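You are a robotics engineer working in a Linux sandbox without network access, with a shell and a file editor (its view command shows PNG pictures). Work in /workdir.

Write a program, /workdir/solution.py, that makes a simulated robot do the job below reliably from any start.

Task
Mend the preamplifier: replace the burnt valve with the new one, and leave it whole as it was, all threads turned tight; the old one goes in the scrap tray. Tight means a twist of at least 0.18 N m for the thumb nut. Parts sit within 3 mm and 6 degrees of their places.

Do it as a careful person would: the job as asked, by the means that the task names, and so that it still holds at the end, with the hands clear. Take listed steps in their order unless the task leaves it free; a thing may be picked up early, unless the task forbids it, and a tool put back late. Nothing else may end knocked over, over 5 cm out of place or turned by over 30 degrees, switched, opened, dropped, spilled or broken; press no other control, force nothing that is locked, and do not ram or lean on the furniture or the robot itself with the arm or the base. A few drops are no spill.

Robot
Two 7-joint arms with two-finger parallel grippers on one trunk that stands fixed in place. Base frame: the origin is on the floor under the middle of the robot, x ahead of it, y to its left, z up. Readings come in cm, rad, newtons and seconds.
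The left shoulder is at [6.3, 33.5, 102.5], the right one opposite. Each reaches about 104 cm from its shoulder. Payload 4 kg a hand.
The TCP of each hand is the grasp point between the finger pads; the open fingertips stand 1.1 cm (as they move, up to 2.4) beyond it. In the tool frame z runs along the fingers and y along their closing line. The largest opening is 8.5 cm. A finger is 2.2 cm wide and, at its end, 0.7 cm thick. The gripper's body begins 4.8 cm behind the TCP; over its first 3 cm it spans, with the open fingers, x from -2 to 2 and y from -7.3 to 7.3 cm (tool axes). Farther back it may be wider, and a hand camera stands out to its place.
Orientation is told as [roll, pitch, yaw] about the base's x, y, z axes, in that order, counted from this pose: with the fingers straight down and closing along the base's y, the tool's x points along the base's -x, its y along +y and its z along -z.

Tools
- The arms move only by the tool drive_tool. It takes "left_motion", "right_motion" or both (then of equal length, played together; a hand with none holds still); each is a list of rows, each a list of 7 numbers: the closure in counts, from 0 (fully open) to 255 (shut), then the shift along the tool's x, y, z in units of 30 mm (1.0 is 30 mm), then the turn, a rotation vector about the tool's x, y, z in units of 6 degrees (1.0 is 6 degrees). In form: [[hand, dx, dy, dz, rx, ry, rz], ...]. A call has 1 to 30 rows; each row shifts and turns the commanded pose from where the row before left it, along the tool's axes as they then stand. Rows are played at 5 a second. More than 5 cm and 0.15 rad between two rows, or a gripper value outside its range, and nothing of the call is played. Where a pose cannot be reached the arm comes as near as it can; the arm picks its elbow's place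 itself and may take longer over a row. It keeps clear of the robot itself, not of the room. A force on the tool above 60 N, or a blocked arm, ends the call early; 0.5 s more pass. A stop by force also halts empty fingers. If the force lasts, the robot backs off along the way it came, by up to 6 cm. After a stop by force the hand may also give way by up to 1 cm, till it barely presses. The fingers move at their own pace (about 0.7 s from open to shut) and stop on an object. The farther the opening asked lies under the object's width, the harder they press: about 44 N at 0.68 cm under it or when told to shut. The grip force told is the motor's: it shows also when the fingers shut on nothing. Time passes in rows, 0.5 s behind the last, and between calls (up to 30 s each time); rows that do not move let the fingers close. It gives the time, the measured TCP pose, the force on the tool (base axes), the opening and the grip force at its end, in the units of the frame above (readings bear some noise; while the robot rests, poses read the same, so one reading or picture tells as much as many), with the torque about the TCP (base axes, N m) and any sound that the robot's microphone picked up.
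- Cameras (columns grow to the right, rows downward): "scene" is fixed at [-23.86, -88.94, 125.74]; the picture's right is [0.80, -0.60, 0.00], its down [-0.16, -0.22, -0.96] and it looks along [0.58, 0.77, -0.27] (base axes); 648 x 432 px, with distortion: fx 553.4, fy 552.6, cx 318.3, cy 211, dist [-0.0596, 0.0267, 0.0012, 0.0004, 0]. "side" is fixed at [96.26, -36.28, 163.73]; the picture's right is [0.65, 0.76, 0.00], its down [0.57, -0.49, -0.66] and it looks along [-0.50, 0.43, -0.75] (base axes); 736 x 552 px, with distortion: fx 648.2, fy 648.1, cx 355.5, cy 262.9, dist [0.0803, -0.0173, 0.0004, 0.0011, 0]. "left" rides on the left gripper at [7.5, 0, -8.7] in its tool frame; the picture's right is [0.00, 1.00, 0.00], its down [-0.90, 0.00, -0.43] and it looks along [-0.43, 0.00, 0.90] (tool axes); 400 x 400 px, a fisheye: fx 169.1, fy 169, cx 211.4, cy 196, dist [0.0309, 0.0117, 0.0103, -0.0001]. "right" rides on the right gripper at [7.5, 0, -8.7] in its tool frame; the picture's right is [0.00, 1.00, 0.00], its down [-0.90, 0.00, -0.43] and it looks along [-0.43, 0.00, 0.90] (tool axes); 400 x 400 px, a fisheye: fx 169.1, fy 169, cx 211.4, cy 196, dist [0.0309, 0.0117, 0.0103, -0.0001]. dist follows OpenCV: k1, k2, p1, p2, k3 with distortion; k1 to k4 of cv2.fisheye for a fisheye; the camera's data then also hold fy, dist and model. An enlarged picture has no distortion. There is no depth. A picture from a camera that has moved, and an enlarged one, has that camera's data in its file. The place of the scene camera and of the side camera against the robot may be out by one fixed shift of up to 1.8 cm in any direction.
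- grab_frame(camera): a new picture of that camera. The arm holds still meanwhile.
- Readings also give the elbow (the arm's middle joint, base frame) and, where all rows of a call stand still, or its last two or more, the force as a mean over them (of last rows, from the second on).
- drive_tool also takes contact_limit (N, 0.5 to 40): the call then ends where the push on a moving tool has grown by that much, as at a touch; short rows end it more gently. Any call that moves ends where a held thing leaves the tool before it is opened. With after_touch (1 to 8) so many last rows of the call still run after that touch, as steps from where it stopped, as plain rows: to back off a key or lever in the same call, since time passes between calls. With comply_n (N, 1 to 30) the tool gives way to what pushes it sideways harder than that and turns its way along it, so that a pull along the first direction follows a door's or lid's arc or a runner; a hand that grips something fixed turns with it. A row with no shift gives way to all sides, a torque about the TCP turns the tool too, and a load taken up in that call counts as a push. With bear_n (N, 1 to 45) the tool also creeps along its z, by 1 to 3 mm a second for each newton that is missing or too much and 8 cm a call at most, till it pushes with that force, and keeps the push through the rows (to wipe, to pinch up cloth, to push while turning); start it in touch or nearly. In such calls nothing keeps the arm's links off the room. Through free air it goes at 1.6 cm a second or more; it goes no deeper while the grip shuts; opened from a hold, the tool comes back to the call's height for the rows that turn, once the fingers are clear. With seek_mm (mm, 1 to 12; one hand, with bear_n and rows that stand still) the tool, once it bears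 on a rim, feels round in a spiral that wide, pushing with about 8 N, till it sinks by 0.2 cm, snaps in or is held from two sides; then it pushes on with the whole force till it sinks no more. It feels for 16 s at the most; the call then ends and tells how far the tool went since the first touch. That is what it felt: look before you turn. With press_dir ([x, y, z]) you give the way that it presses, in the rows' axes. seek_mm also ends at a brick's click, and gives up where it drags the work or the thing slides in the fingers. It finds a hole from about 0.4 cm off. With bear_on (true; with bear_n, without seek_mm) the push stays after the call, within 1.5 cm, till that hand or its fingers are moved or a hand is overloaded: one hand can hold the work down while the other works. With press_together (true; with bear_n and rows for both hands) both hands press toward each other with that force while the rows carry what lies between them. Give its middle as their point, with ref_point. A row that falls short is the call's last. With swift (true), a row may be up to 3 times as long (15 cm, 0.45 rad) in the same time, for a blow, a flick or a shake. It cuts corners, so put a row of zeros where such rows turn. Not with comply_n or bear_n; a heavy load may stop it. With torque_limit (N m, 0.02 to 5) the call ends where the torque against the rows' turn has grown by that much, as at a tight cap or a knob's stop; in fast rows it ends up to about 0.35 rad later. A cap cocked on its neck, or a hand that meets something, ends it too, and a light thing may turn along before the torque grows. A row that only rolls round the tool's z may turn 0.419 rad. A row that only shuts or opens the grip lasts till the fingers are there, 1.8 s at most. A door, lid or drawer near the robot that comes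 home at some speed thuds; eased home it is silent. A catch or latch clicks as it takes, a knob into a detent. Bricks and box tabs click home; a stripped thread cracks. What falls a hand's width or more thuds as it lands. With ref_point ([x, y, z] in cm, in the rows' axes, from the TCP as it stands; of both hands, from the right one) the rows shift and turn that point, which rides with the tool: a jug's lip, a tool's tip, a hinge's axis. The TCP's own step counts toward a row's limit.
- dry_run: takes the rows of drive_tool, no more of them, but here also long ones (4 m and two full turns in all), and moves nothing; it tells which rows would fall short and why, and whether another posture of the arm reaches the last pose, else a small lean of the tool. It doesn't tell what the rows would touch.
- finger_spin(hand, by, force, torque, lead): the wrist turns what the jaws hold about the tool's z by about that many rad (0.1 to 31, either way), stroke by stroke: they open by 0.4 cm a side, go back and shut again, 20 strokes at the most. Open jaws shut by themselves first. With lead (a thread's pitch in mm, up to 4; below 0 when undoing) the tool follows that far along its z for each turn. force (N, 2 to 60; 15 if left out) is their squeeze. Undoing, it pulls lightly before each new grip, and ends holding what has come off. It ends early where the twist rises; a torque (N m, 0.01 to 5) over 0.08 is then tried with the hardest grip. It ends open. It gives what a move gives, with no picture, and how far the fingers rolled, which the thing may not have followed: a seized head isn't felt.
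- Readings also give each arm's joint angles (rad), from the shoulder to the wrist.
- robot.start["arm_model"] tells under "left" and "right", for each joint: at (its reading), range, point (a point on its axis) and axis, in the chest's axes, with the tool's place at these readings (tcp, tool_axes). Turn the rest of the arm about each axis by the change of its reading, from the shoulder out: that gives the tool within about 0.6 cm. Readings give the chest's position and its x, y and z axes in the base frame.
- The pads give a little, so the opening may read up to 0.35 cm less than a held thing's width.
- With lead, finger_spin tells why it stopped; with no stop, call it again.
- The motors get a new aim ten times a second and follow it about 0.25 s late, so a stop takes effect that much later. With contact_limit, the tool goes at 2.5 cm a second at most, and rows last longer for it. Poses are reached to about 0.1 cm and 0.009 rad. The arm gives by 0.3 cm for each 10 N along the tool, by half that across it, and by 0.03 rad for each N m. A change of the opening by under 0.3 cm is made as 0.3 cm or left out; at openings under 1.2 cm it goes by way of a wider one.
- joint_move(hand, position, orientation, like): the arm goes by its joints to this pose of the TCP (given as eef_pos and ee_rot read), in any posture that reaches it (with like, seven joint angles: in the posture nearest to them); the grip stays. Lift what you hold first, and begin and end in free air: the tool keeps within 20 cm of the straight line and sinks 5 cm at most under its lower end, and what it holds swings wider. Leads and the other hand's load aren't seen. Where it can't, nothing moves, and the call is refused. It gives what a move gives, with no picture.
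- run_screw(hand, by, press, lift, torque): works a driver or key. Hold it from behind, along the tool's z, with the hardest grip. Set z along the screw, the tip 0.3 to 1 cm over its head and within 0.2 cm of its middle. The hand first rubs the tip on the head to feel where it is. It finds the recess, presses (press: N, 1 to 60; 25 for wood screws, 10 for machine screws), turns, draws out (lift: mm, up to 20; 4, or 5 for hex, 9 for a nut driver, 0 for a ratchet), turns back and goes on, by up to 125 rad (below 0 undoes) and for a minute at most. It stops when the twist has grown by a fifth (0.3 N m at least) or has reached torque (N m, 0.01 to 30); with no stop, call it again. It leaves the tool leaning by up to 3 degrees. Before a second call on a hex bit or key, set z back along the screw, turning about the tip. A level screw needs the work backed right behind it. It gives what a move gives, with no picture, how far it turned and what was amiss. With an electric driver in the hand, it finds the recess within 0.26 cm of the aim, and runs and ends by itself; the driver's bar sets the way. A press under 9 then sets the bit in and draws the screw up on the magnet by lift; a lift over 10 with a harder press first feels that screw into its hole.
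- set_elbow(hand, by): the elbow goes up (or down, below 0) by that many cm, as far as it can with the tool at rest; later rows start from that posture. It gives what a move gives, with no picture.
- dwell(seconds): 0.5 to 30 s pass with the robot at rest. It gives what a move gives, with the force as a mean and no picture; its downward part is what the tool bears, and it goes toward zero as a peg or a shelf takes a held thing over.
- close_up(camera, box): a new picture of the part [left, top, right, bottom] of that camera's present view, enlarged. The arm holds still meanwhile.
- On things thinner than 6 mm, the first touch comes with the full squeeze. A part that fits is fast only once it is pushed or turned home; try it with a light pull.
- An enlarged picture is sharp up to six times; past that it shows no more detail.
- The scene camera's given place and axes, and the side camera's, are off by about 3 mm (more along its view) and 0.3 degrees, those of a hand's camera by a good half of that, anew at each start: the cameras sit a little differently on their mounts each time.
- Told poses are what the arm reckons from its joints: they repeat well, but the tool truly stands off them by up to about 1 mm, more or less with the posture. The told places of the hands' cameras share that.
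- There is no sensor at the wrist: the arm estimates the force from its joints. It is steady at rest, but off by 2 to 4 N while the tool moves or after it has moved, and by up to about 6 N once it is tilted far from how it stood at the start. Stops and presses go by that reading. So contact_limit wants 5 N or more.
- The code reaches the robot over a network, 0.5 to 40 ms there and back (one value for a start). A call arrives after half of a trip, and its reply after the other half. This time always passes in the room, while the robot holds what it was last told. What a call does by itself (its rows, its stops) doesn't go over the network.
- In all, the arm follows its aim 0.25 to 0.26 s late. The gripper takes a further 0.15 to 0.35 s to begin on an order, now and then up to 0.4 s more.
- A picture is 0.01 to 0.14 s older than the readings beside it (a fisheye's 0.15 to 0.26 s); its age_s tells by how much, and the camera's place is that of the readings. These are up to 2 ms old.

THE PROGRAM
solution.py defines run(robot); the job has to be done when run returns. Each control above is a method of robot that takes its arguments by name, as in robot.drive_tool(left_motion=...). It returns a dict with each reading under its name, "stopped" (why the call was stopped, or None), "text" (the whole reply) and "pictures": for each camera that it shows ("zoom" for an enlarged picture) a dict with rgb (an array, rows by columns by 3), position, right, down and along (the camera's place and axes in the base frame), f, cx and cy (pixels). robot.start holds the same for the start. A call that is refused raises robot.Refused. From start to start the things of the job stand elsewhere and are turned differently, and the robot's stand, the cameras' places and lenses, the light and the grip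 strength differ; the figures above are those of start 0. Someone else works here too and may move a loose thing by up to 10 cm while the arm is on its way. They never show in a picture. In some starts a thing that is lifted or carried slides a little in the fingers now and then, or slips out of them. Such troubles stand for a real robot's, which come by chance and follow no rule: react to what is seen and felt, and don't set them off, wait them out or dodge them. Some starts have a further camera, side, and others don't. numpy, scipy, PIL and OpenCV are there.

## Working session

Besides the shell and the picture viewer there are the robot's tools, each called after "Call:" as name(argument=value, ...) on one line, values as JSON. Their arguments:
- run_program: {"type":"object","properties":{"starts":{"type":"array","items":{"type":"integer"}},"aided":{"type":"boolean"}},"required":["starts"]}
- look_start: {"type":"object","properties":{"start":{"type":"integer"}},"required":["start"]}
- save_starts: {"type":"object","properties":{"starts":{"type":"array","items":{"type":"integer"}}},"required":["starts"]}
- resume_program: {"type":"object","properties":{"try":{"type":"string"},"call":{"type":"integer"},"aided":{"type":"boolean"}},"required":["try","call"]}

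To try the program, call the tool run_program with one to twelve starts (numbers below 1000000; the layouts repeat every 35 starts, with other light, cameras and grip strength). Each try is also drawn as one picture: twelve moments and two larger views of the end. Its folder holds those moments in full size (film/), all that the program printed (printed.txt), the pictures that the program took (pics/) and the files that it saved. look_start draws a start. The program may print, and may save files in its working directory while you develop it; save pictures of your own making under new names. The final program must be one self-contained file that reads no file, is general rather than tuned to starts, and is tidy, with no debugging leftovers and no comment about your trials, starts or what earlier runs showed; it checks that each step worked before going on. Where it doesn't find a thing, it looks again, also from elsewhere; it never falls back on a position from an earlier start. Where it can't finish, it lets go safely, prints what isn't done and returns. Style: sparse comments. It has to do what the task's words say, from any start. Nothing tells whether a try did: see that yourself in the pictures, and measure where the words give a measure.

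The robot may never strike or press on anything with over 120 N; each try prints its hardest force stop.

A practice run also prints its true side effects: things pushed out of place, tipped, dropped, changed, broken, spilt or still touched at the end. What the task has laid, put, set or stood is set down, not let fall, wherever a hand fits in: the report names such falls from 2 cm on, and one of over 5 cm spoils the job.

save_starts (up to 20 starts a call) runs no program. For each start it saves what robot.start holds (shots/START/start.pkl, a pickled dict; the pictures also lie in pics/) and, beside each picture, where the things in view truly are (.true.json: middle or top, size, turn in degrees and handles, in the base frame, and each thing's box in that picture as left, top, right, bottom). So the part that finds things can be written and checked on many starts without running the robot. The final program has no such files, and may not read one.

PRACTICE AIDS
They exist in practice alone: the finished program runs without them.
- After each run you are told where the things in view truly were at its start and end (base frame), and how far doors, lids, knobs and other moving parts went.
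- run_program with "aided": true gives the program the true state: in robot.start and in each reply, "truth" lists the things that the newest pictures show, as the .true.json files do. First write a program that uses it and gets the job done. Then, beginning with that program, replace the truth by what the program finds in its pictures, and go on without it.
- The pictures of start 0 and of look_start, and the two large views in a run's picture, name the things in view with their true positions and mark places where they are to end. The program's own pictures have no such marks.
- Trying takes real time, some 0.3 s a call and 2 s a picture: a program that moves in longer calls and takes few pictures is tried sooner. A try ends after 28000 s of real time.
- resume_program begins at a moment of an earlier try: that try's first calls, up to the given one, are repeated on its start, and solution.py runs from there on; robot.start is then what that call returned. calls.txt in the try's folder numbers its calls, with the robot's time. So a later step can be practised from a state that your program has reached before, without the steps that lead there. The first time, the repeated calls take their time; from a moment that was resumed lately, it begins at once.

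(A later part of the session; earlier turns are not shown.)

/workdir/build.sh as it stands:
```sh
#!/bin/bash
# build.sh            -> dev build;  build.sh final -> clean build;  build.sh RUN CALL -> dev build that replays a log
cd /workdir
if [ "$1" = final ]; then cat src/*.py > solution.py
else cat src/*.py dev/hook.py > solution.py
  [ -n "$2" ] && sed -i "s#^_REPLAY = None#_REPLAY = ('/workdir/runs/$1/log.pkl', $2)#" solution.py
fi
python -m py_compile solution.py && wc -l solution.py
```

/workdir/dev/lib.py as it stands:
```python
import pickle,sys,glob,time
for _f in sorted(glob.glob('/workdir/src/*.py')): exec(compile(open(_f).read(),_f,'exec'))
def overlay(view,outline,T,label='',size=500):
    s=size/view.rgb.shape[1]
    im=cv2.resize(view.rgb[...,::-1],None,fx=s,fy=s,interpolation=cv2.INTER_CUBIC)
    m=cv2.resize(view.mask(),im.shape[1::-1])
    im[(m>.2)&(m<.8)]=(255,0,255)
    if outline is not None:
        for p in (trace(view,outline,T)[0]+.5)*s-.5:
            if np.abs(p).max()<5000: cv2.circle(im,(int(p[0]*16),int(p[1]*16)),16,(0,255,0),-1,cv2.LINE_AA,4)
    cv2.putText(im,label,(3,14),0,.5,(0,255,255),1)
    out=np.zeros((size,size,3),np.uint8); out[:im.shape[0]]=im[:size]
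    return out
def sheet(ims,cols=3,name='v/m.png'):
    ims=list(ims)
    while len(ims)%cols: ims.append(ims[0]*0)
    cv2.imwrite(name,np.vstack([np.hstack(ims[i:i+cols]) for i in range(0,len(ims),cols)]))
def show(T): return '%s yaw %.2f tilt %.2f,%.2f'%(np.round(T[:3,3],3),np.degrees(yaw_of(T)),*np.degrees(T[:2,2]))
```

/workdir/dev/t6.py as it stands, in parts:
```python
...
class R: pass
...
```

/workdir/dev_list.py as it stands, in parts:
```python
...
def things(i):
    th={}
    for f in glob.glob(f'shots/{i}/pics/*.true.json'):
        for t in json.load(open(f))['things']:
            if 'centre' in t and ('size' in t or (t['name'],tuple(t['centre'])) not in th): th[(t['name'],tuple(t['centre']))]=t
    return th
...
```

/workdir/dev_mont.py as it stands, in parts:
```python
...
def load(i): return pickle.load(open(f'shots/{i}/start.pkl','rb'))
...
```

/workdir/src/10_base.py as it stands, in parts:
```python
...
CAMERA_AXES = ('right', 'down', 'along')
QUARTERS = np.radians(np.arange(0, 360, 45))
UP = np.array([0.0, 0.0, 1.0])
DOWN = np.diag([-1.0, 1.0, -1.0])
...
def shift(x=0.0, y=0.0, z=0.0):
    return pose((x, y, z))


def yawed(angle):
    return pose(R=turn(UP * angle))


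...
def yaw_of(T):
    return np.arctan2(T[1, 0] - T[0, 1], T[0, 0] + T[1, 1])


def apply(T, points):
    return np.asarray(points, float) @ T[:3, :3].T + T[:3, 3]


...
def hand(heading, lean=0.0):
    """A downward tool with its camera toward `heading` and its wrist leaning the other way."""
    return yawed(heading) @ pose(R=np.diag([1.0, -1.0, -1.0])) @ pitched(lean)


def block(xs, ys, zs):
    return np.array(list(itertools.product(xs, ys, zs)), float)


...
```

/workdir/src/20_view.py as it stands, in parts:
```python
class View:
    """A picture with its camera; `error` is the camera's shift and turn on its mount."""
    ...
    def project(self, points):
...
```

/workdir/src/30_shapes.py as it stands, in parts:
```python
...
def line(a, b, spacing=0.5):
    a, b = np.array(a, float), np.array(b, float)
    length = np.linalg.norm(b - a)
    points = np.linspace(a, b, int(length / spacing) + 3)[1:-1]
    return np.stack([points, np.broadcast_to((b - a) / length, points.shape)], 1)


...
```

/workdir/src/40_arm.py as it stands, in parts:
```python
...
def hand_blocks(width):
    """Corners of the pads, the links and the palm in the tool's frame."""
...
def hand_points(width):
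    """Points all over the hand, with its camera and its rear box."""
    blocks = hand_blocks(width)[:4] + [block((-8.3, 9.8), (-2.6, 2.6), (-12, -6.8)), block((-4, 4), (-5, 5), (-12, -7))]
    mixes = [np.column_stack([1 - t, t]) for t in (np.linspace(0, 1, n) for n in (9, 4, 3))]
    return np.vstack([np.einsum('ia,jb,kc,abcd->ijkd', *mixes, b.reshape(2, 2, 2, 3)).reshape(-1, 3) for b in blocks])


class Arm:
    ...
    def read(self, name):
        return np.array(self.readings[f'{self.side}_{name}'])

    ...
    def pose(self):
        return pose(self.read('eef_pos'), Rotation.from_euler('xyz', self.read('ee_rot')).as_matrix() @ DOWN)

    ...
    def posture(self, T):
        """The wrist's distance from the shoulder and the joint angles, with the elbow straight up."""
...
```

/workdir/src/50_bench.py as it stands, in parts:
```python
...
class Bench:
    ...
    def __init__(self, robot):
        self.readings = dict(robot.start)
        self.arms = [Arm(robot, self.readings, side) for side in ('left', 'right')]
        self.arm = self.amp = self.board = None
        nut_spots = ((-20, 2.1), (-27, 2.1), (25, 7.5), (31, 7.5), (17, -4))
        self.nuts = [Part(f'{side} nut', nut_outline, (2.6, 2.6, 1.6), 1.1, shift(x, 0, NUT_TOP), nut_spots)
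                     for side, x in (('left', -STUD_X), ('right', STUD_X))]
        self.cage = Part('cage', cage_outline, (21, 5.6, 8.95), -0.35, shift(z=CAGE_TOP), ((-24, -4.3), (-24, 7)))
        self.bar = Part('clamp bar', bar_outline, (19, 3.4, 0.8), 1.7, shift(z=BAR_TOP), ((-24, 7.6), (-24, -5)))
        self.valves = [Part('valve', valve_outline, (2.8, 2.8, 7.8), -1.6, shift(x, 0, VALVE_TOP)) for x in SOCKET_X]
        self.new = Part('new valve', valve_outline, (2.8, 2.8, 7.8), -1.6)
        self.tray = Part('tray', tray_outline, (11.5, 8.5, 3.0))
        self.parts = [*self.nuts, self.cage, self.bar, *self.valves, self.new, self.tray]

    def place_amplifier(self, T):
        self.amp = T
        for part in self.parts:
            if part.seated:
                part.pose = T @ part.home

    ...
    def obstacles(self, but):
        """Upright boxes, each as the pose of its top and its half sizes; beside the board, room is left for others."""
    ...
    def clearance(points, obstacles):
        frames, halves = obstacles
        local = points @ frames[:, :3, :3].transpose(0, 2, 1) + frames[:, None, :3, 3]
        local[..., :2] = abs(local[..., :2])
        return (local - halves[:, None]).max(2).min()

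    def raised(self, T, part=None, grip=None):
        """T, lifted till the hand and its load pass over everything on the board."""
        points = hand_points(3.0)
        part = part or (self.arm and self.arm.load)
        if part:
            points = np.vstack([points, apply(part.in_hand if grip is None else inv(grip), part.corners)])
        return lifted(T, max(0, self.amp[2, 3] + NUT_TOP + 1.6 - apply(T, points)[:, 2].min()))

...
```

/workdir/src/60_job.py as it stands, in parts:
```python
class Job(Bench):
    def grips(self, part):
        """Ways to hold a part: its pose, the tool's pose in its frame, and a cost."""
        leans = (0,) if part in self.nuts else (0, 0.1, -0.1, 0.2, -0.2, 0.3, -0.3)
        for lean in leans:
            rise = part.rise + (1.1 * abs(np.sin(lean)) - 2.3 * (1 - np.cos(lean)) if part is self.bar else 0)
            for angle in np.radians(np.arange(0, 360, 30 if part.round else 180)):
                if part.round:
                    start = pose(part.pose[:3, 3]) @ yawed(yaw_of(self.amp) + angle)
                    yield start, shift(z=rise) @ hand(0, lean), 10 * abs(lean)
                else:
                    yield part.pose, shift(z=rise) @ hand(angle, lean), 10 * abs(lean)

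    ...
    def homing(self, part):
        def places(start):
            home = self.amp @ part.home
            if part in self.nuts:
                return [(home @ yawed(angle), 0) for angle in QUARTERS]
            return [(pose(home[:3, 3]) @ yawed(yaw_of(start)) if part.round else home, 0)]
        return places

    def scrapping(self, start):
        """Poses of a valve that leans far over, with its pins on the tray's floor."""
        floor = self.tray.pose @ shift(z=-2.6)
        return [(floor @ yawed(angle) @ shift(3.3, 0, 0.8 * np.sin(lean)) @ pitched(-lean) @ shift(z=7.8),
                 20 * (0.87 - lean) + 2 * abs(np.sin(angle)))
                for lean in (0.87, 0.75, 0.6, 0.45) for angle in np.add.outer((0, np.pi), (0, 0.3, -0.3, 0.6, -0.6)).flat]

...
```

```bash
cd /workdir; wc -l src/*.py | tail -12; python - <<'E'
s=open('src/40_arm.py').read()
s=s.replace('''    """Points all over the hand, with its camera and its rear box."""
    blocks = hand_blocks(width)[:4] + [block((-8.3, 9.8), (-2.6, 2.6), (-12, -6.8)), block((-4, 4), (-5, 5), (-12, -7))]
''','''    """Points all over the hand, with its camera, its rear box and the wrist."""
    blocks = hand_blocks(width)[:4] + [block((-8.3, 9.8), (-2.2, 2.2), (-12, -6.8)), block((-4, 4), (-5, 5), (-12, -7))]
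    blocks += [block((-4.6, 4.6), (-4.6, 4.6), (z - 4, z)) for z in (-14, -20, -26)]
''')
open('src/40_arm.py','w').write(s)
E
cat > dev/t7.py <<'E'
exec(open('dev/lib.py').read())
ims=[]
for f,side,w in(('runs/010_start0/a_scene','left',3.4),('runs/010_start0/b_side','left',3.4),('runs/010_start0/d_scene','right',2.8),('runs/012_start0/a_tray','right',2.8)):
    z=pickle.load(open(f+'.pkl','rb')); st=z['state']; v=View(z)
    T=pose(st[side+'_eef_pos'],Rotation.from_euler('xyz',st[side+'_ee_rot']).as_matrix()@DOWN)
    s=750/z['rgb'].shape[1]; im=cv2.resize(z['rgb'][...,::-1],None,fx=s,fy=s)
    im=np.clip(255*(im/255.)**.6,0,255).astype(np.uint8)
    B=hand_blocks(w)[:4]+[block((-8.3, 9.8), (-2.2, 2.2), (-12, -6.8)), block((-4, 4), (-5, 5), (-12, -7)),block((-4.6, 4.6), (-4.6, 4.6), (-30,-14))]
    for b,c in zip(B,[(0,255,0),(0,255,255)]*2+[(255,0,255),(255,255,0),(0,0,255)]):
        p=(v.project(apply(T,b))*s).astype(int)
        for i in range(8):
            for k in(1,2,4):
                if not i&k: cv2.line(im,tuple(p[i]),tuple(p[i|k]),c,1)
    o=np.zeros((570,750,3),np.uint8); o[:im.shape[0]]=im[:570]; ims.append(o)
sheet(ims,2)
E
python dev/t7.py
```

```text
   98 src/10_base.py
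   75 src/20_view.py
  103 src/30_shapes.py
   80 src/35_fit.py
  165 src/40_arm.py
   26 src/45_board.py
  223 src/50_bench.py
  301 src/60_job.py
 1071 totalTraceback (most recent call last):
  File "/workdir/dev/t7.py", line 4, in <module>
    z=pickle.load(open(f+'.pkl','rb')); st=z['state']; v=View(z)
                                           ~^^^^^^^^^
KeyError: 'state'
```

View /workdir/v/m.png

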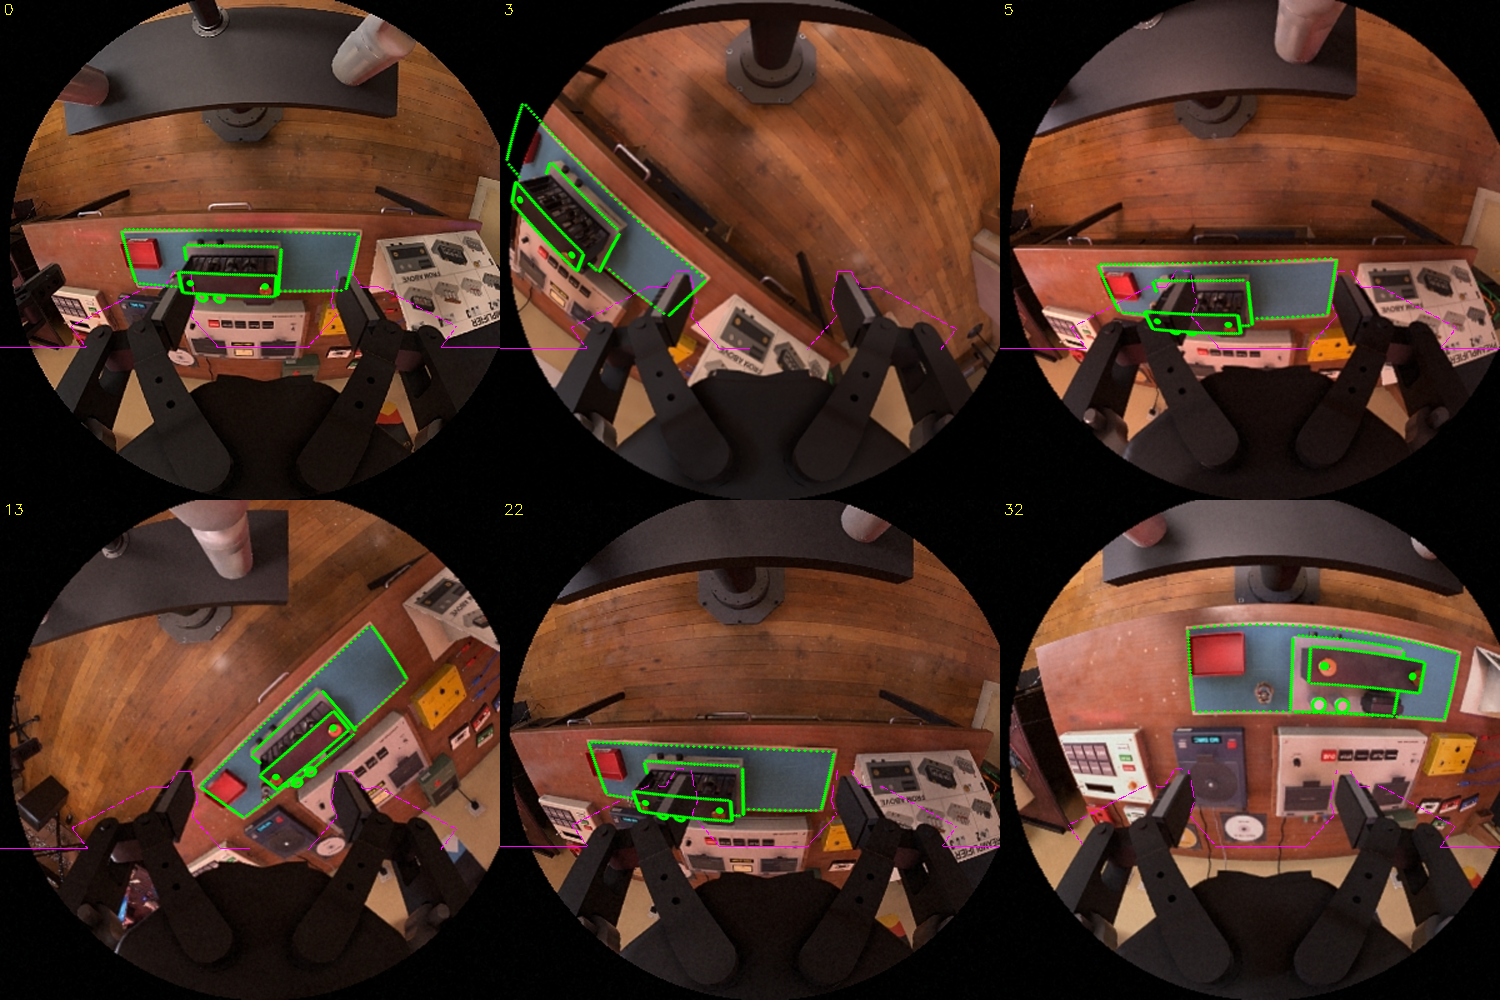

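```bash
cd /workdir; python - <<'E'
s=open('dev/t7.py').read()
s=s.replace("for f,side,w in(('runs/010_start0/a_scene','left',3.4),('runs/010_start0/b_side','left',3.4),('runs/010_start0/d_scene','right',2.8),('runs/012_start0/a_tray','right',2.8)):","for f,side,w in(('runs/010_start0/a_scene','a_bar',3.4),('runs/010_start0/f_scene','f_socket',2.8),('runs/010_start0/d_scene','d_grip',2.8),('runs/012_start0/a_tray','right',2.8)):")
s=s.replace("st=z['state']; ","st=z.get('state'); ").replace("    T=pose(st[","    T=pose(*pickle.load(open('runs/010_start0/'+side+'.pkl','rb'))['tool']) if not st else pose(st[")
open('dev/t7.py','w').write(s)
E
python dev/t7.py
```

```text
(no output)
```

View /workdir/v/m.png

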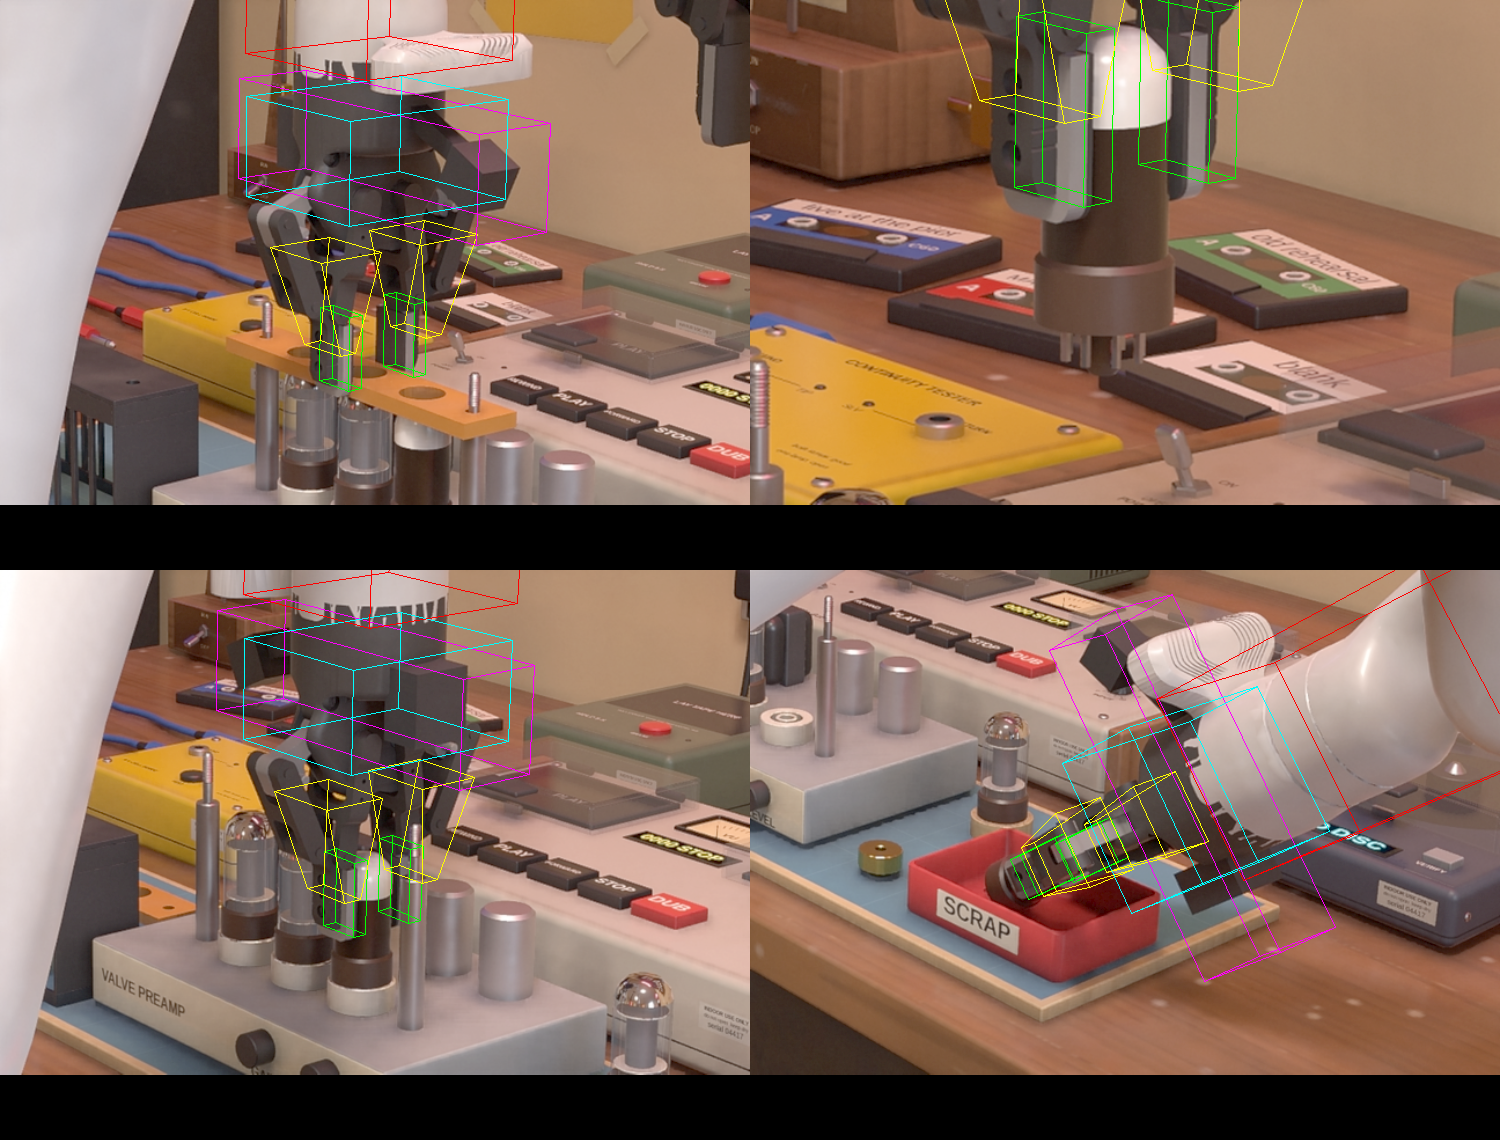

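```bash
cd /workdir; python - <<'E'
s=open('src/40_arm.py').read()
a=s.index("    blocks = hand_blocks(width)[:4]"); b=s.index("    mixes = ")
s=s[:a]+'''    blocks = hand_blocks(width)[:4] + [block((-6.2, 9.3), (-2, 2), (-12, -7.2)), block((4, 8.5), (-4.7, 4.7), (-17, -13.5)),
                                       block((-1.8, 1.8), (-6.4, 6.4), (-8, -5.3))]
    blocks += [block((-4.2, 4.2), (-4.2, 4.2), (z - 4, z)) for z in (-8, -14, -20, -26)]
'''+s[b:]
open('src/40_arm.py','w').write(s)
s=open('src/50_bench.py').read()
s=s.replace("((-20, 2.1), (-27, 2.1), (25, 7.5)","((-19.5, 1), (-28.5, 1), (25, 7.5)").replace("((-24, 7.6), (-24, -5)))","((-24, 7.4), (-24, 5.4), (-24, -5)))")
open('src/50_bench.py','w').write(s)
s=open('src/60_job.py').read()
s=s.replace('''            if part in self.nuts:
                return [(home @ yawed(angle), 0) for angle in QUARTERS]
            return [(pose(home[:3, 3]) @ yawed(yaw_of(start)) if part.round else home, 0)]
''','''            if part in self.nuts:
                return [(home @ yawed(angle), 0) for angle in HEADINGS]
            if part.round:
                return [(pose(home[:3, 3]) @ yawed(yaw_of(start) + angle), 6 * (angle > 0)) for angle in HEADINGS]
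            return [(home, 0)]
''').replace('QUARTERS','HEADINGS').replace("np.radians(np.arange(0, 360, 30 if part.round else 180))","HEADINGS if part.round else (0, np.pi)")
s=s.replace("(0, 0.3, -0.3, 0.6, -0.6)","(0, 0.3, -0.3, 0.6, -0.6)")
open('src/60_job.py','w').write(s)
E
sed -i 's/^QUARTERS = .*/HEADINGS = np.radians(np.arange(0, 360, 30))/' src/10_base.py; python dev/t6.py | cut -c1-200 | sed 's/|l 0>90 @-20//; s/|l 0>0 |l 0>0 |l 60>0 |l 60>0/../'
```

```text
0 lr |l 0>60 @-20 |l 0>0 @-29 |l 0>0 |l 0>0 |l 0>17 L49 |r 180>180 |l 0>0 |l 0>0 |l 60>0 |l 0>0 1.9
1 lr |l 0>60 @-20 |r 30>60 @31 |l 0>0 |l 0>0 |r 180>180 L49 |r 180>180 |l 0>0 |l 0>0 |l 60>0 |r 60>30 2.0
2 lr |l 0>60 @-19 |l 0>30 @-28 |l 0>0 |l 0>0 |l 0>17 L49 |r 180>180 L17 |l 0>0 |l 0>0 |l 60>0 |l 30>0 1.6
3 r |r 60>60 @-20 |r 30>60 @31 |r 180>180 L5 |r 180>180 L11 |r 180>180 L49 |r 180>180 |r 180>180 L11 |r 180>180 L5 |r 60>60 |r 60>30 2.2
4 lr |l 0>60 @-20 |l 0>30 @-28 |l 0>0 |l 0>0 |l 0>17 L49 |r 180>180 |l 0>0 |l 0>0 |l 60>0 |l 30>0 1.7
5 lr |l 0>60 @-20 |l 0>30 @-28 |l 0>0 |l 0>0 |l 180>0 L44 |r 150>150 L11 |l 0>0 |l 0>0 |l 60>0 |l 30>0 1.3
6 lr |l 0>60 @-20 |l 0>30 @-28 |l 0>0 |l 0>0 |l 180>0 L44 |r 150>150 L11 |l 0>0 |l 0>0 |l 60>0 |l 30>0 1.3
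7 lr |l 0>60 @-20 |l 0>30 @-28 |l 0>0 |l 0>0 |l 0>17 L49 |l 0>0 L5 |l 0>0 |l 0>0 |l 60>0 |l 30>0 1.9
8 lr |l 0>60 @-20 |r 30>60 @31 |l 0>0 |l 0>0 |l 180>0 L44 |r 180>180 |l 0>0 |l 0>0 |l 60>0 |r 60>30 1.9
9 lr |l 0>60 @-19 |l 0>0 @-28 |l 0>0 |l 0>0 |l 0>17 L49 |r 180>180 |l 0>0 |l 0>0 |l 60>0 |l 0>0 1.9
10 lr |l 0>60 @-20 |l 0>30 @-28 |l 0>0 |l 0>0 |l 180>0 L44 |l 0>0 |l 0>0 |l 0>0 |l 60>0 |l 30>0 2.2
11 lr |l 0>60 @-20 |l 0>0 @-28 |l 0>0 |l 0>0 |l 0>17 L49 |r 180>180 |l 0>0 |l 0>0 |l 60>0 |l 0>0 1.9
12 lr |l 0>60 @-20 |r 30>60 @31 |l 0>0 L11 |l 0>0 L5 |r 180>180 L49 |r 180>180 |l 0>0 L5 |l 0>0 L11 |l 60>0 |r 60>30 1.9
13 l |l 0>60 @-20 |l 0>30 @-29 |l 0>0 |l 0>0 |l 180>0 L44 |l 0>0 |l 0>0 |l 0>0 |l 60>0 |l 30>0 1.8
14 lr |l 0>60 @-19 |r 30>30 @17 |l 0>0 L17 |l 0>0 L11 |r 180>180 L49 |r 180>180 |l 0>0 L11 |l 0>0 L17 |l 60>0 |r 30>30 2.1
15 r |r 60>60 @-19 |r 30>60 @-28 |r 180>180 |r 180>180 |r 180>0 L38 |r 180>180 |r 180>180 |r 180>180 |r 60>60 |r 60>30 2.3
16 l |l 0>60 @-19 |l 0>30 @-28 |l 0>0 |l 0>0 |l 180>0 L44 |l 0>0 |l 0>0 |l 0>0 |l 60>0 |l 30>0 1.8
17 lr |l 0>60 @-19 |l 0>30 @-28 |l 0>0 |l 0>0 |l 0>17 L49 |r 180>180 L17 |l 0>0 |l 0>0 |l 60>0 |l 30>0 1.7
18 lr |l 0>60 @-20 |l 0>30 @-28 |l 0>0 |l 0>0 |l 180>0 L44 | FAIL new valve |l 0>0 |l 0>0 |l 60>0 |l 30>0 1.4
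19 lr |l 0>60 @-19 |l 0>30 @-28 |l 0>0 |l 0>0 |l 0>17 L49 |l 30>30 L17 |l 0>0 |l 0>0 |l 60>0 |l 30>0 1.4
20 lr |l 0>60 @-20 |l 0>30 @-28 |l 0>0 |l 0>0 |l 0>17 L49 |r 180>180 |l 0>0 |l 0>0 |l 60>0 |l 30>0 1.8
21 lr |l 0>60 @-20 |l 0>0 @-29 |l 0>0 |l 0>0 |l 0>17 L49 |r 180>180 |l 0>0 |l 0>0 |l 60>0 |l 0>0 1.9
22 lr |l 0>60 @-20 |r 30>60 @31 |l 0>0 L17 |l 0>0 L11 |r 180>180 L49 |r 180>180 |l 0>0 L11 |l 0>0 L17 |l 60>0 |r 60>30 2.0
23 lr |l 0>60 @-19 |l 0>0 @-28 |l 0>0 |l 0>0 |l 0>17 L49 |r 180>180 |l 0>0 |l 0>0 |l 60>0 |l 0>0 1.9
24 lr |l 0>60 @-19 |l 0>30 @-28 |l 0>0 |l 0>0 |l 0>17 L49 |r 180>180 |l 0>0 |l 0>0 |l 60>0 |l 30>0 2.0
25 l |l 0>60 @-20 |l 0>30 @-28 |l 0>0 |l 180>180 |l 0>146 L49 |l 0>0 |l 180>180 |l 0>0 |l 120>0 |l 30>0 2.6
26 lr |l 0>60 @-20 |r 30>60 @31 |l 0>0 L5 |l 0>0 |r 180>180 L49 |r 180>180 |l 0>0 |l 0>0 L5 |l 60>0 |r 60>30 1.8
27 l |l 0>60 @-20 |l 0>30 @-29 |l 0>0 |l 0>0 |l 180>0 L44 |l 0>0 |l 0>0 |l 0>0 |l 60>0 |l 30>0 1.4
28 lr |l 0>60 @-19 |l 0>0 @-28 |l 0>0 |l 0>0 |l 0>17 L49 |r 180>180 |l 0>0 |l 0>0 |l 60>0 |l 0>0 1.6
29 lr |l 0>60 @-19 |r 30>60 @31 |l 0>0 L11 |l 0>0 L5 |r 180>180 L49 |r 150>150 L5 |l 0>0 L5 |l 0>0 L11 |l 60>0 |r 60>30 2.0
30 lr |l 0>60 @-19 |l 0>30 @-28 |l 0>0 |l 0>0 |l 0>17 L49 |r 180>180 |l 0>0 |l 0>0 |l 60>0 |l 30>0 1.5
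31 lr |l 0>60 @-20 |l 0>0 @-29 |l 0>0 |l 0>0 |l 0>17 L49 |r 180>180 |l 0>0 |l 0>0 |l 60>0 |l 0>0 1.8
32 lr |r 60>60 @31 |l 0>60 @-20 |l 0>0 |l 0>0 |l 180>0 L44 |l 0>0 |l 0>0 |l 0>0 |r 60>60 |l 60>0 3.5
33 lr |l 0>60 @-19 |r 30>60 @31 |l 0>0 L5 |l 0>0 |r 180>180 L49 |r 180>180 |l 0>0 |l 0>0 L5 |l 60>0 |r 60>30 1.9
34 lr |l 0>60 @-20 |r 30>30 @17 |l 0>0 L5 |l 0>0 |l 180>0 L44 |r 150>150 L11 |l 0>0 |l 0>0 L5 |l 60>0 |r 30>30 1.8
```

```bash
cd /workdir; cat > dev/t8.py <<'E'
exec(open('dev/t6.py').read().split('for i in [int')[0])
i=int(sys.argv[1])
r=R(); r.start=pickle.load(open(f'shots/{i}/start.pkl','rb')); ch=[t for k,t in things(i).items() if k[0]=='preamplifier chassis'][0]
j=Job(r); A=shift(*ch['centre'][:2],76.9)@yawed(np.radians(ch['yaw']))@shift(y=-1.9); print(show(A))
j.place_amplifier(A); j.board=A; j.new.pose, j.tray.pose = A @ shift(17.5, 6.4, 7.9), A @ shift(27.2, -1.6, 3.0)
j.parts=[p for p in j.parts if p not in (j.cage,j.bar,*j.nuts,j.valves[2])]
ob=j.obstacles(j.new)
for arm in j.arms:
  for name,P in(('ring',j.new.pose),('socket',j.valves[2].pose)):
    for lean in(0,.2,.3,.4,.5):
        o=''
        for h in (0,15,30,45,60,90) if arm.side=='left' else (180,165,150,135,120):
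            g=shift(z=-1.6)@hand(0,lean); T=P@yawed(np.radians(h))@g
            o+=' %d:%.1f/%.1f r%.1f'%(h,arm.posture(T)[0],arm.posture(j.raised(T,j.new,g))[0],j.clearance(apply(T,hand_points(4.6)),ob))
        print(arm.side,name,lean,o)
E
python dev/t8.py 18
```

```text
[68.3   15.133 76.9  ] yaw -91.00 tilt 0.00,0.00
left ring 0  0:78.4/82.3 r2.3 15:78.4/82.3 r2.0 30:78.4/82.3 r1.6 45:78.4/82.3 r1.8 60:78.4/82.3 r1.7 90:78.4/82.3 r2.2
left ring 0.2  0:75.8/79.7 r2.3 15:74.4/78.4 r1.7 30:73.3/77.4 r1.6 45:72.5/76.6 r1.6 60:72.2/76.3 r1.6 90:72.9/77.0 r1.9
left ring 0.3  0:74.6/78.4 r1.7 15:72.5/76.4 r1.5 30:70.8/74.8 r1.4 45:69.7/73.7 r1.1 60:69.1/73.3 r1.8 90:70.2/74.3 r1.8
left ring 0.4  0:73.5/77.2 r1.5 15:70.7/74.5 r1.2 30:68.4/72.3 r0.5 45:66.8/70.8 r0.5 60:66.1/70.2 r1.2 90:67.6/71.6 r1.6
left ring 0.5  0:72.5/76.0 r0.6 15:69.0/72.6 r0.6 30:66.1/69.8 r-0.4 45:64.1/67.9 r-0.5 60:63.2/67.1 r0.4 90:65.1/68.9 r1.6
left socket 0  0:68.4/72.1 r1.1 15:68.4/72.1 r0.8 30:68.4/72.1 r0.4 45:68.4/72.1 r-0.1 60:68.4/72.1 r-0.7 90:68.4/72.1 r-0.8
left socket 0.2  0:66.5/70.2 r1.0 15:65.1/68.9 r0.5 30:63.8/67.7 r0.4 45:62.9/66.8 r-0.1 60:62.4/66.3 r-0.7 90:62.6/66.5 r-0.8
left socket 0.3  0:65.7/69.3 r0.8 15:63.5/67.2 r0.3 30:61.6/65.5 r0.1 45:60.2/64.1 r-0.2 60:59.4/63.3 r-0.6 90:59.7/63.7 r-0.8
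left socket 0.4  0:65.0/68.5 r0.7 15:62.1/65.7 r0.2 30:59.5/63.2 r-0.1 45:57.5/61.4 r-0.3 60:56.4/60.3 r-0.6 90:56.9/60.8 r-0.8
left socket 0.5  0:64.4/67.6 r0.7 15:60.7/64.1 r0.0 30:57.4/61.1 r-0.2 45:54.9/58.7 r-0.4 60:53.4/57.3 r-0.6 90:54.1/57.9 r-0.8
right ring 0  180:75.7/79.8 r2.3 165:75.7/79.8 r2.1 150:75.7/79.8 r2.1 135:75.7/79.8 r2.2 120:75.7/79.8 r2.2
right ring 0.2  180:73.2/77.3 r2.3 165:71.8/76.0 r2.2 150:70.7/74.9 r2.4 135:69.9/74.2 r2.2 120:69.6/73.8 r2.0
right ring 0.3  180:72.1/76.0 r2.3 165:70.0/74.1 r2.3 150:68.2/72.4 r2.5 135:67.0/71.3 r2.1 120:66.5/70.8 r2.0
right ring 0.4  180:71.1/74.9 r2.3 165:68.2/72.2 r2.3 150:65.9/70.0 r2.3 135:64.2/68.4 r2.0 120:63.5/67.7 r1.9
right ring 0.5  180:70.2/73.7 r2.3 165:66.6/70.3 r2.4 150:63.6/67.5 r2.2 135:61.5/65.5 r1.9 120:60.5/64.6 r1.8
right socket 0  180:77.6/80.9 r1.1 165:77.6/80.9 r0.8 150:77.6/80.9 r0.4 135:77.6/80.9 r-0.1 120:77.6/80.9 r-0.7
right socket 0.2  180:74.1/77.4 r0.7 165:72.9/76.3 r0.3 150:72.0/75.4 r0.2 135:71.5/75.0 r-0.2 120:71.5/75.0 r-0.7
right socket 0.3  180:72.4/75.7 r0.7 165:70.6/73.9 r-0.0 150:69.2/72.7 r-0.0 135:68.5/72.0 r-0.3 120:68.4/71.9 r-0.7
right socket 0.4  180:70.8/74.0 r0.7 165:68.3/71.6 r-0.3 150:66.5/69.9 r-0.1 135:65.5/68.9 r-0.4 120:65.4/68.8 r-0.7
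right socket 0.5  180:69.3/72.3 r0.7 165:66.2/69.3 r-0.3 150:63.8/67.1 r-0.1 135:62.5/65.9 r-0.5 120:62.4/65.8 r-0.6
```

```bash
cd /workdir; python - <<'E'
s=open('src/40_arm.py').read()
s=s.replace("blocks += [block((-4.2, 4.2), (-4.2, 4.2), (z - 4, z)) for z in (-8, -14, -20, -26)]","blocks += [block((-r, r), (-r, r), (z - 4, z)) for r, z in ((4.2, -8), (4.8, -14), (5.4, -20), (6, -26))]")
open('src/40_arm.py','w').write(s)
s=open('src/60_job.py').read()
s=s.replace("(0, 0.1, -0.1, 0.2, -0.2, 0.3, -0.3)","(0, 0.1, -0.1, 0.2, -0.2, 0.3, -0.3, 0.4)").replace("10 * abs(lean)","15 * abs(lean)")
open('src/60_job.py','w').write(s)
E
python dev/t6.py 0 3 5 8 10 13 15 18 19 22 25 32| cut -c1-200 ; ./build.sh
```

```text
0 lr |l 0>60 @-20 |l 0>0 @-29 |l 0>0 |l 0>0 |l 0>17 L49 |r 180>180 |l 0>0 |l 0>0 |l 60>0 |l 0>0 1.8
3 r |r 60>60 @-20 |r 30>60 @31 |r 180>180 |r 180>180 L11 |r 180>180 L49 |r 180>180 |r 180>180 L11 |r 180>180 |r 60>60 |r 60>30 1.9
5 lr |l 0>60 @-20 |l 0>90 @-28 |l 0>0 |l 0>0 |l 0>17 L49 |r 150>150 L11 |l 0>0 |l 0>0 |l 60>0 |l 90>0 1.2
8 lr |l 0>60 @-20 |r 30>60 @31 |l 0>0 |l 0>0 |r 180>180 L49 |r 180>180 |l 0>0 |l 0>0 |l 60>0 |r 60>30 1.7
10 lr |l 0>60 @-20 |l 0>90 @-28 |l 0>0 |l 0>0 |l 0>0 L42 |l 0>0 |l 0>0 |l 0>0 |l 60>0 |l 90>0 1.9
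13 l |l 0>60 @-20 |l 0>90 @-29 |l 0>0 |l 0>0 |l 180>0 L44 |l 0>0 |l 0>0 |l 0>0 |l 60>0 |l 90>0 1.6
15 r |r 60>60 @-19 |r 30>90 @-28 |r 180>180 |r 180>180 |r 180>0 L38 |r 180>180 |r 180>180 |r 180>180 |r 60>60 |r 90>30 2.2
18 lr |l 0>60 @-20 |l 0>90 @-28 |l 0>0 |l 0>0 |l 180>0 L44 |l 60>0 L22 c8 |l 0>0 |l 0>0 |l 60>0 |l 90>0 1.3
19 lr |l 0>60 @-19 |l 0>90 @-28 |l 0>0 |l 0>0 |l 0>17 L49 |l 30>30 L17 |l 0>0 |l 0>0 |l 60>0 |l 90>0 1.3
22 lr |l 0>60 @-20 |r 30>60 @31 |l 0>0 L17 |l 0>0 L11 |r 180>180 L49 |r 180>180 |l 0>0 L11 |l 0>0 L17 |l 60>0 |r 60>30 1.7
25 l |l 0>60 @-20 |l 0>90 @-28 |l 0>0 |l 180>180 |l 0>146 L49 |l 0>0 |l 180>180 |l 0>0 |l 120>0 |l 90>0 2.0
32 lr |r 60>60 @31 |l 0>60 @-20 |l 0>0 |l 0>0 |l 0>0 L42 |l 0>0 |l 0>0 |l 0>0 |r 60>60 |l 60>0 3.4
1152 solution.py
```

Call:
run_program(starts=[0], aided=true)

```text
start 0: the program ran to its end; ended at 65 s after 43 calls; force stops 0; side effects: none; picture: runs/018_start0/film.png
truly, at the start (base frame, cm): preamplifier chassis middle [56.8, 4.6, 84.1], turned -90.0 degrees; valve cage middle [54.9, 4.6, 85.4], turned -90.0 degrees; valve middle [54.9, 9.1, 85.0], turned -90.0 degrees; valve middle [54.9, 4.6, 85.0], turned -90.0 degrees; valve middle [61.3, -12.9, 80.9], turned -90.0 degrees; thumb nut middle [54.9, 12.8, 90.6], turned -90.0 degrees; thumb nut middle [54.9, -3.6, 90.6], turned -90.0 degrees; burnt valve middle [54.9, 0.1, 85.0], turned -90.0 degrees; scrap tray top [53.3, -22.6, 77.3], turned -90.0 degrees; scrap tray middle [53.3, -22.6, 78.4], turned -90.0 degrees
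truly, at the end (base frame, cm): preamplifier chassis middle [56.8, 4.6, 84.1], turned -90.0 degrees; valve cage middle [54.9, 4.6, 85.4], turned -90.0 degrees; valve middle [54.9, 9.1, 85.0], turned -90.0 degrees; valve middle [54.9, 4.6, 85.0], turned -90.0 degrees; valve middle [61.3, -12.9, 80.9], turned -90.0 degrees; thumb nut middle [54.9, 12.8, 90.6], turned -90.0 degrees; thumb nut middle [54.9, -3.6, 90.6], turned -90.0 degrees; burnt valve middle [54.9, 0.1, 85.0], turned -90.0 degrees; scrap tray top [53.3, -22.6, 77.3], turned -90.0 degrees; preamplifier service board middle [56.8, 4.6, 77.1], turned -90.0 degrees; cassette deck forward button middle [74.5, 5.5, 82.6], slid to -0.0 (shut 0.0, open 0.2); cassette deck stop button middle [74.5, 1.5, 82.6], slid to -0.0 (shut 0.0, open 0.2); cassette deck play button middle [74.5, 9.5, 82.6], slid to -0.0 (shut 0.0, open 0.2); cassette deck dub button middle [74.5, -2.5, 82.6], slid to -0.0 (shut 0.0, open 0.2); cassette deck rewind button middle [74.5, 13.5, 82.6], slid to -0.0 (shut 0.0, open 0.2); cassette deck input knob middle [76.0, -9.5, 83.1], turned to 162.0 degrees (shut 0.0, open 270.0)
truly, parts that move: cable tester test button slides from 0 (shut) to 2 (open) mm: -0 at the start, -0 to -0 on the way, -0 at the end; cassette deck power switch turns from 0 (shut) to 50 (open) degrees: 0 at the start, 0 to 0 on the way, 0 at the end; disc writer verify button slides from 0 (shut) to 2 (open) mm: -0 at the start, -0 to -0 on the way, -0 at the end; drum sampler erase button slides from 0 (shut) to 2 (open) mm: -0 at the start, -0 to -0 on the way, -0 at the end; disc writer write button slides from 0 (shut) to 2 (open) mm: -0 at the start, -0 to -0 on the way, -0 at the end; cassette deck forward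 button slides from 0 (shut) to 2 (open) mm: -0 at the start, -0 to -0 on the way, -0 at the end; cassette deck play button slides from 0 (shut) to 2 (open) mm: -0 at the start, -0 to -0 on the way, -0 at the end; cassette deck stop button slides from 0 (shut) to 2 (open) mm: -0 at the start, -0 to -0 on the way, -0 at the end
8, 0.7, 0.5, 1.1, -0.3, 1.4, -1.9]
   #28 l drive n1  p[54.92, 4.55, 99.15] w8.53 F[-0.8, 1.3, -1.5] q[0.8, 0.7, 0.5, 1.1, -0.3, 1.4, -1.9]
  fit #30 calibrate [55.03, 12.91, 92.07] y-89.90 t0.0,-0.0 share [0.9, 0.32, 0.24] moved [-0.12, 0.15, 0.39] y0.00 t0.0,-0.0 | thumb nut err[0.13, 0.11, 0.67] tilt0
  fit #31 calibrate [55.04, -3.39, 91.85] y-89.90 t0.0,-0.0 share [0.87, 0.86, 0.47] moved [-0.23, 0.14, 0.16] y0.00 t0.0,-0.0 | thumb nut err[0.14, 0.21, 0.45] tilt0
  CAL left [-0.025 -0.039  0.242] [-0.0017  0.0019  0.0013] [54.97, 4.63, 76.85] y-90.03 t0.0,0.0
   #32 l drive n5  p[52.92, 5.89, 113.82] w8.53 F[-0.8, 0.6, 0.4] q[0.7, 0.6, 0.5, 0.8, -0.3, 1.8, -1.9]
   #33 l joint n0  p[50.25, 39.43, 115.5] w8.53 F[1.0, 0.6, 0.6] q[-0.1, 0.3, 0.0, 1.1, -0.0, 1.7, 1.1]
   #34 r drive n18  p[49.09, 0.14, 113.81] w8.53 F[1.6, -1.2, 0.0] q[0.4, 0.7, -0.6, 0.7, 0.4, 1.8, -2.3]
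   #35 r drive n5  p[55.06, 4.68, 98.9] w8.53 F[0.1, -1.6, 0.0] q[0.5, 0.9, -0.5, 0.8, 0.4, 1.6, -2.3]
   #36 r drive n1  p[55.0, 4.51, 98.87] w8.53 F[1.1, -0.4, -0.4] q[0.5, 0.9, -0.6, 0.8, 0.4, 1.6, -2.3]
  fit #38 calibrate [54.98, 12.42, 91.66] y-90.03 t-0.0,-0.0 share [0.84, 0.83, 0.69] moved [0.41, 0.0, 0.25] y-0.00 t0.0,-0.0 | thumb nut err[0.08, -0.38, 0.26] tilt0
  fit #39 calibrate [54.98, -3.52, 91.56] y-90.03 t-0.0,-0.0 share [0.88, 0.88, 0.19] moved [-0.05, 0.01, 0.15] y-0.00 t0.0,-0.0 | thumb nut err[0.08, 0.08, 0.16] tilt0
   #40 r drive n30  p[54.97, 4.59, 98.87] w8.53 F[1.1, -2.0, -0.3] q[1.2, 1.2, 2.0, 1.0, -1.5, 1.9, -3.1]
   #41 r drive n8  p[54.98, 4.56, 98.9] w8.53 F[1.0, -2.1, -0.3] q[1.2, 1.2, 1.9, 1.0, -1.5, 1.9, -3.1]
   #42 r drive n26  p[54.87, 4.63, 98.83] w8.53 F[2.1, -1.6, 0.1] q[1.2, 1.2, 1.9, 1.0, -1.5, 1.9, -3.1]
Trouble: the right hand falls short.
   #43 r drive n1  p[54.88, 4.62, 98.83] w8.53 F[2.2, -1.5, 0.3] q[1.2, 1.2, 1.9, 1.0, -1.5, 1.9, -3.1]
Traceback (most recent call last):
  File "solution.py", line 1149, in run
    try: _run(rec)
         ~~~~^^^^^
  File "solution.py", line 1071, in run
    job.persist(*steps[0][1:])
    ~~~~~~~~~~~^^^^^^^^^^^^^^^
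  File "solution.py", line 1044, in persist
    return step(*arguments)
  File "solution.py", line 719, in survey
    self.find_amplifier()
    ~~~~~~~~~~~~~~~~~~~^^
  File "solution.py", line 665, in find_amplifier
    views += [arm.view(pictures[arm.side]) for arm in self.arms]
                       ~~~~~~~~^^^^^^^^^^
KeyError: 'left'









































 calls 44 real 70
```

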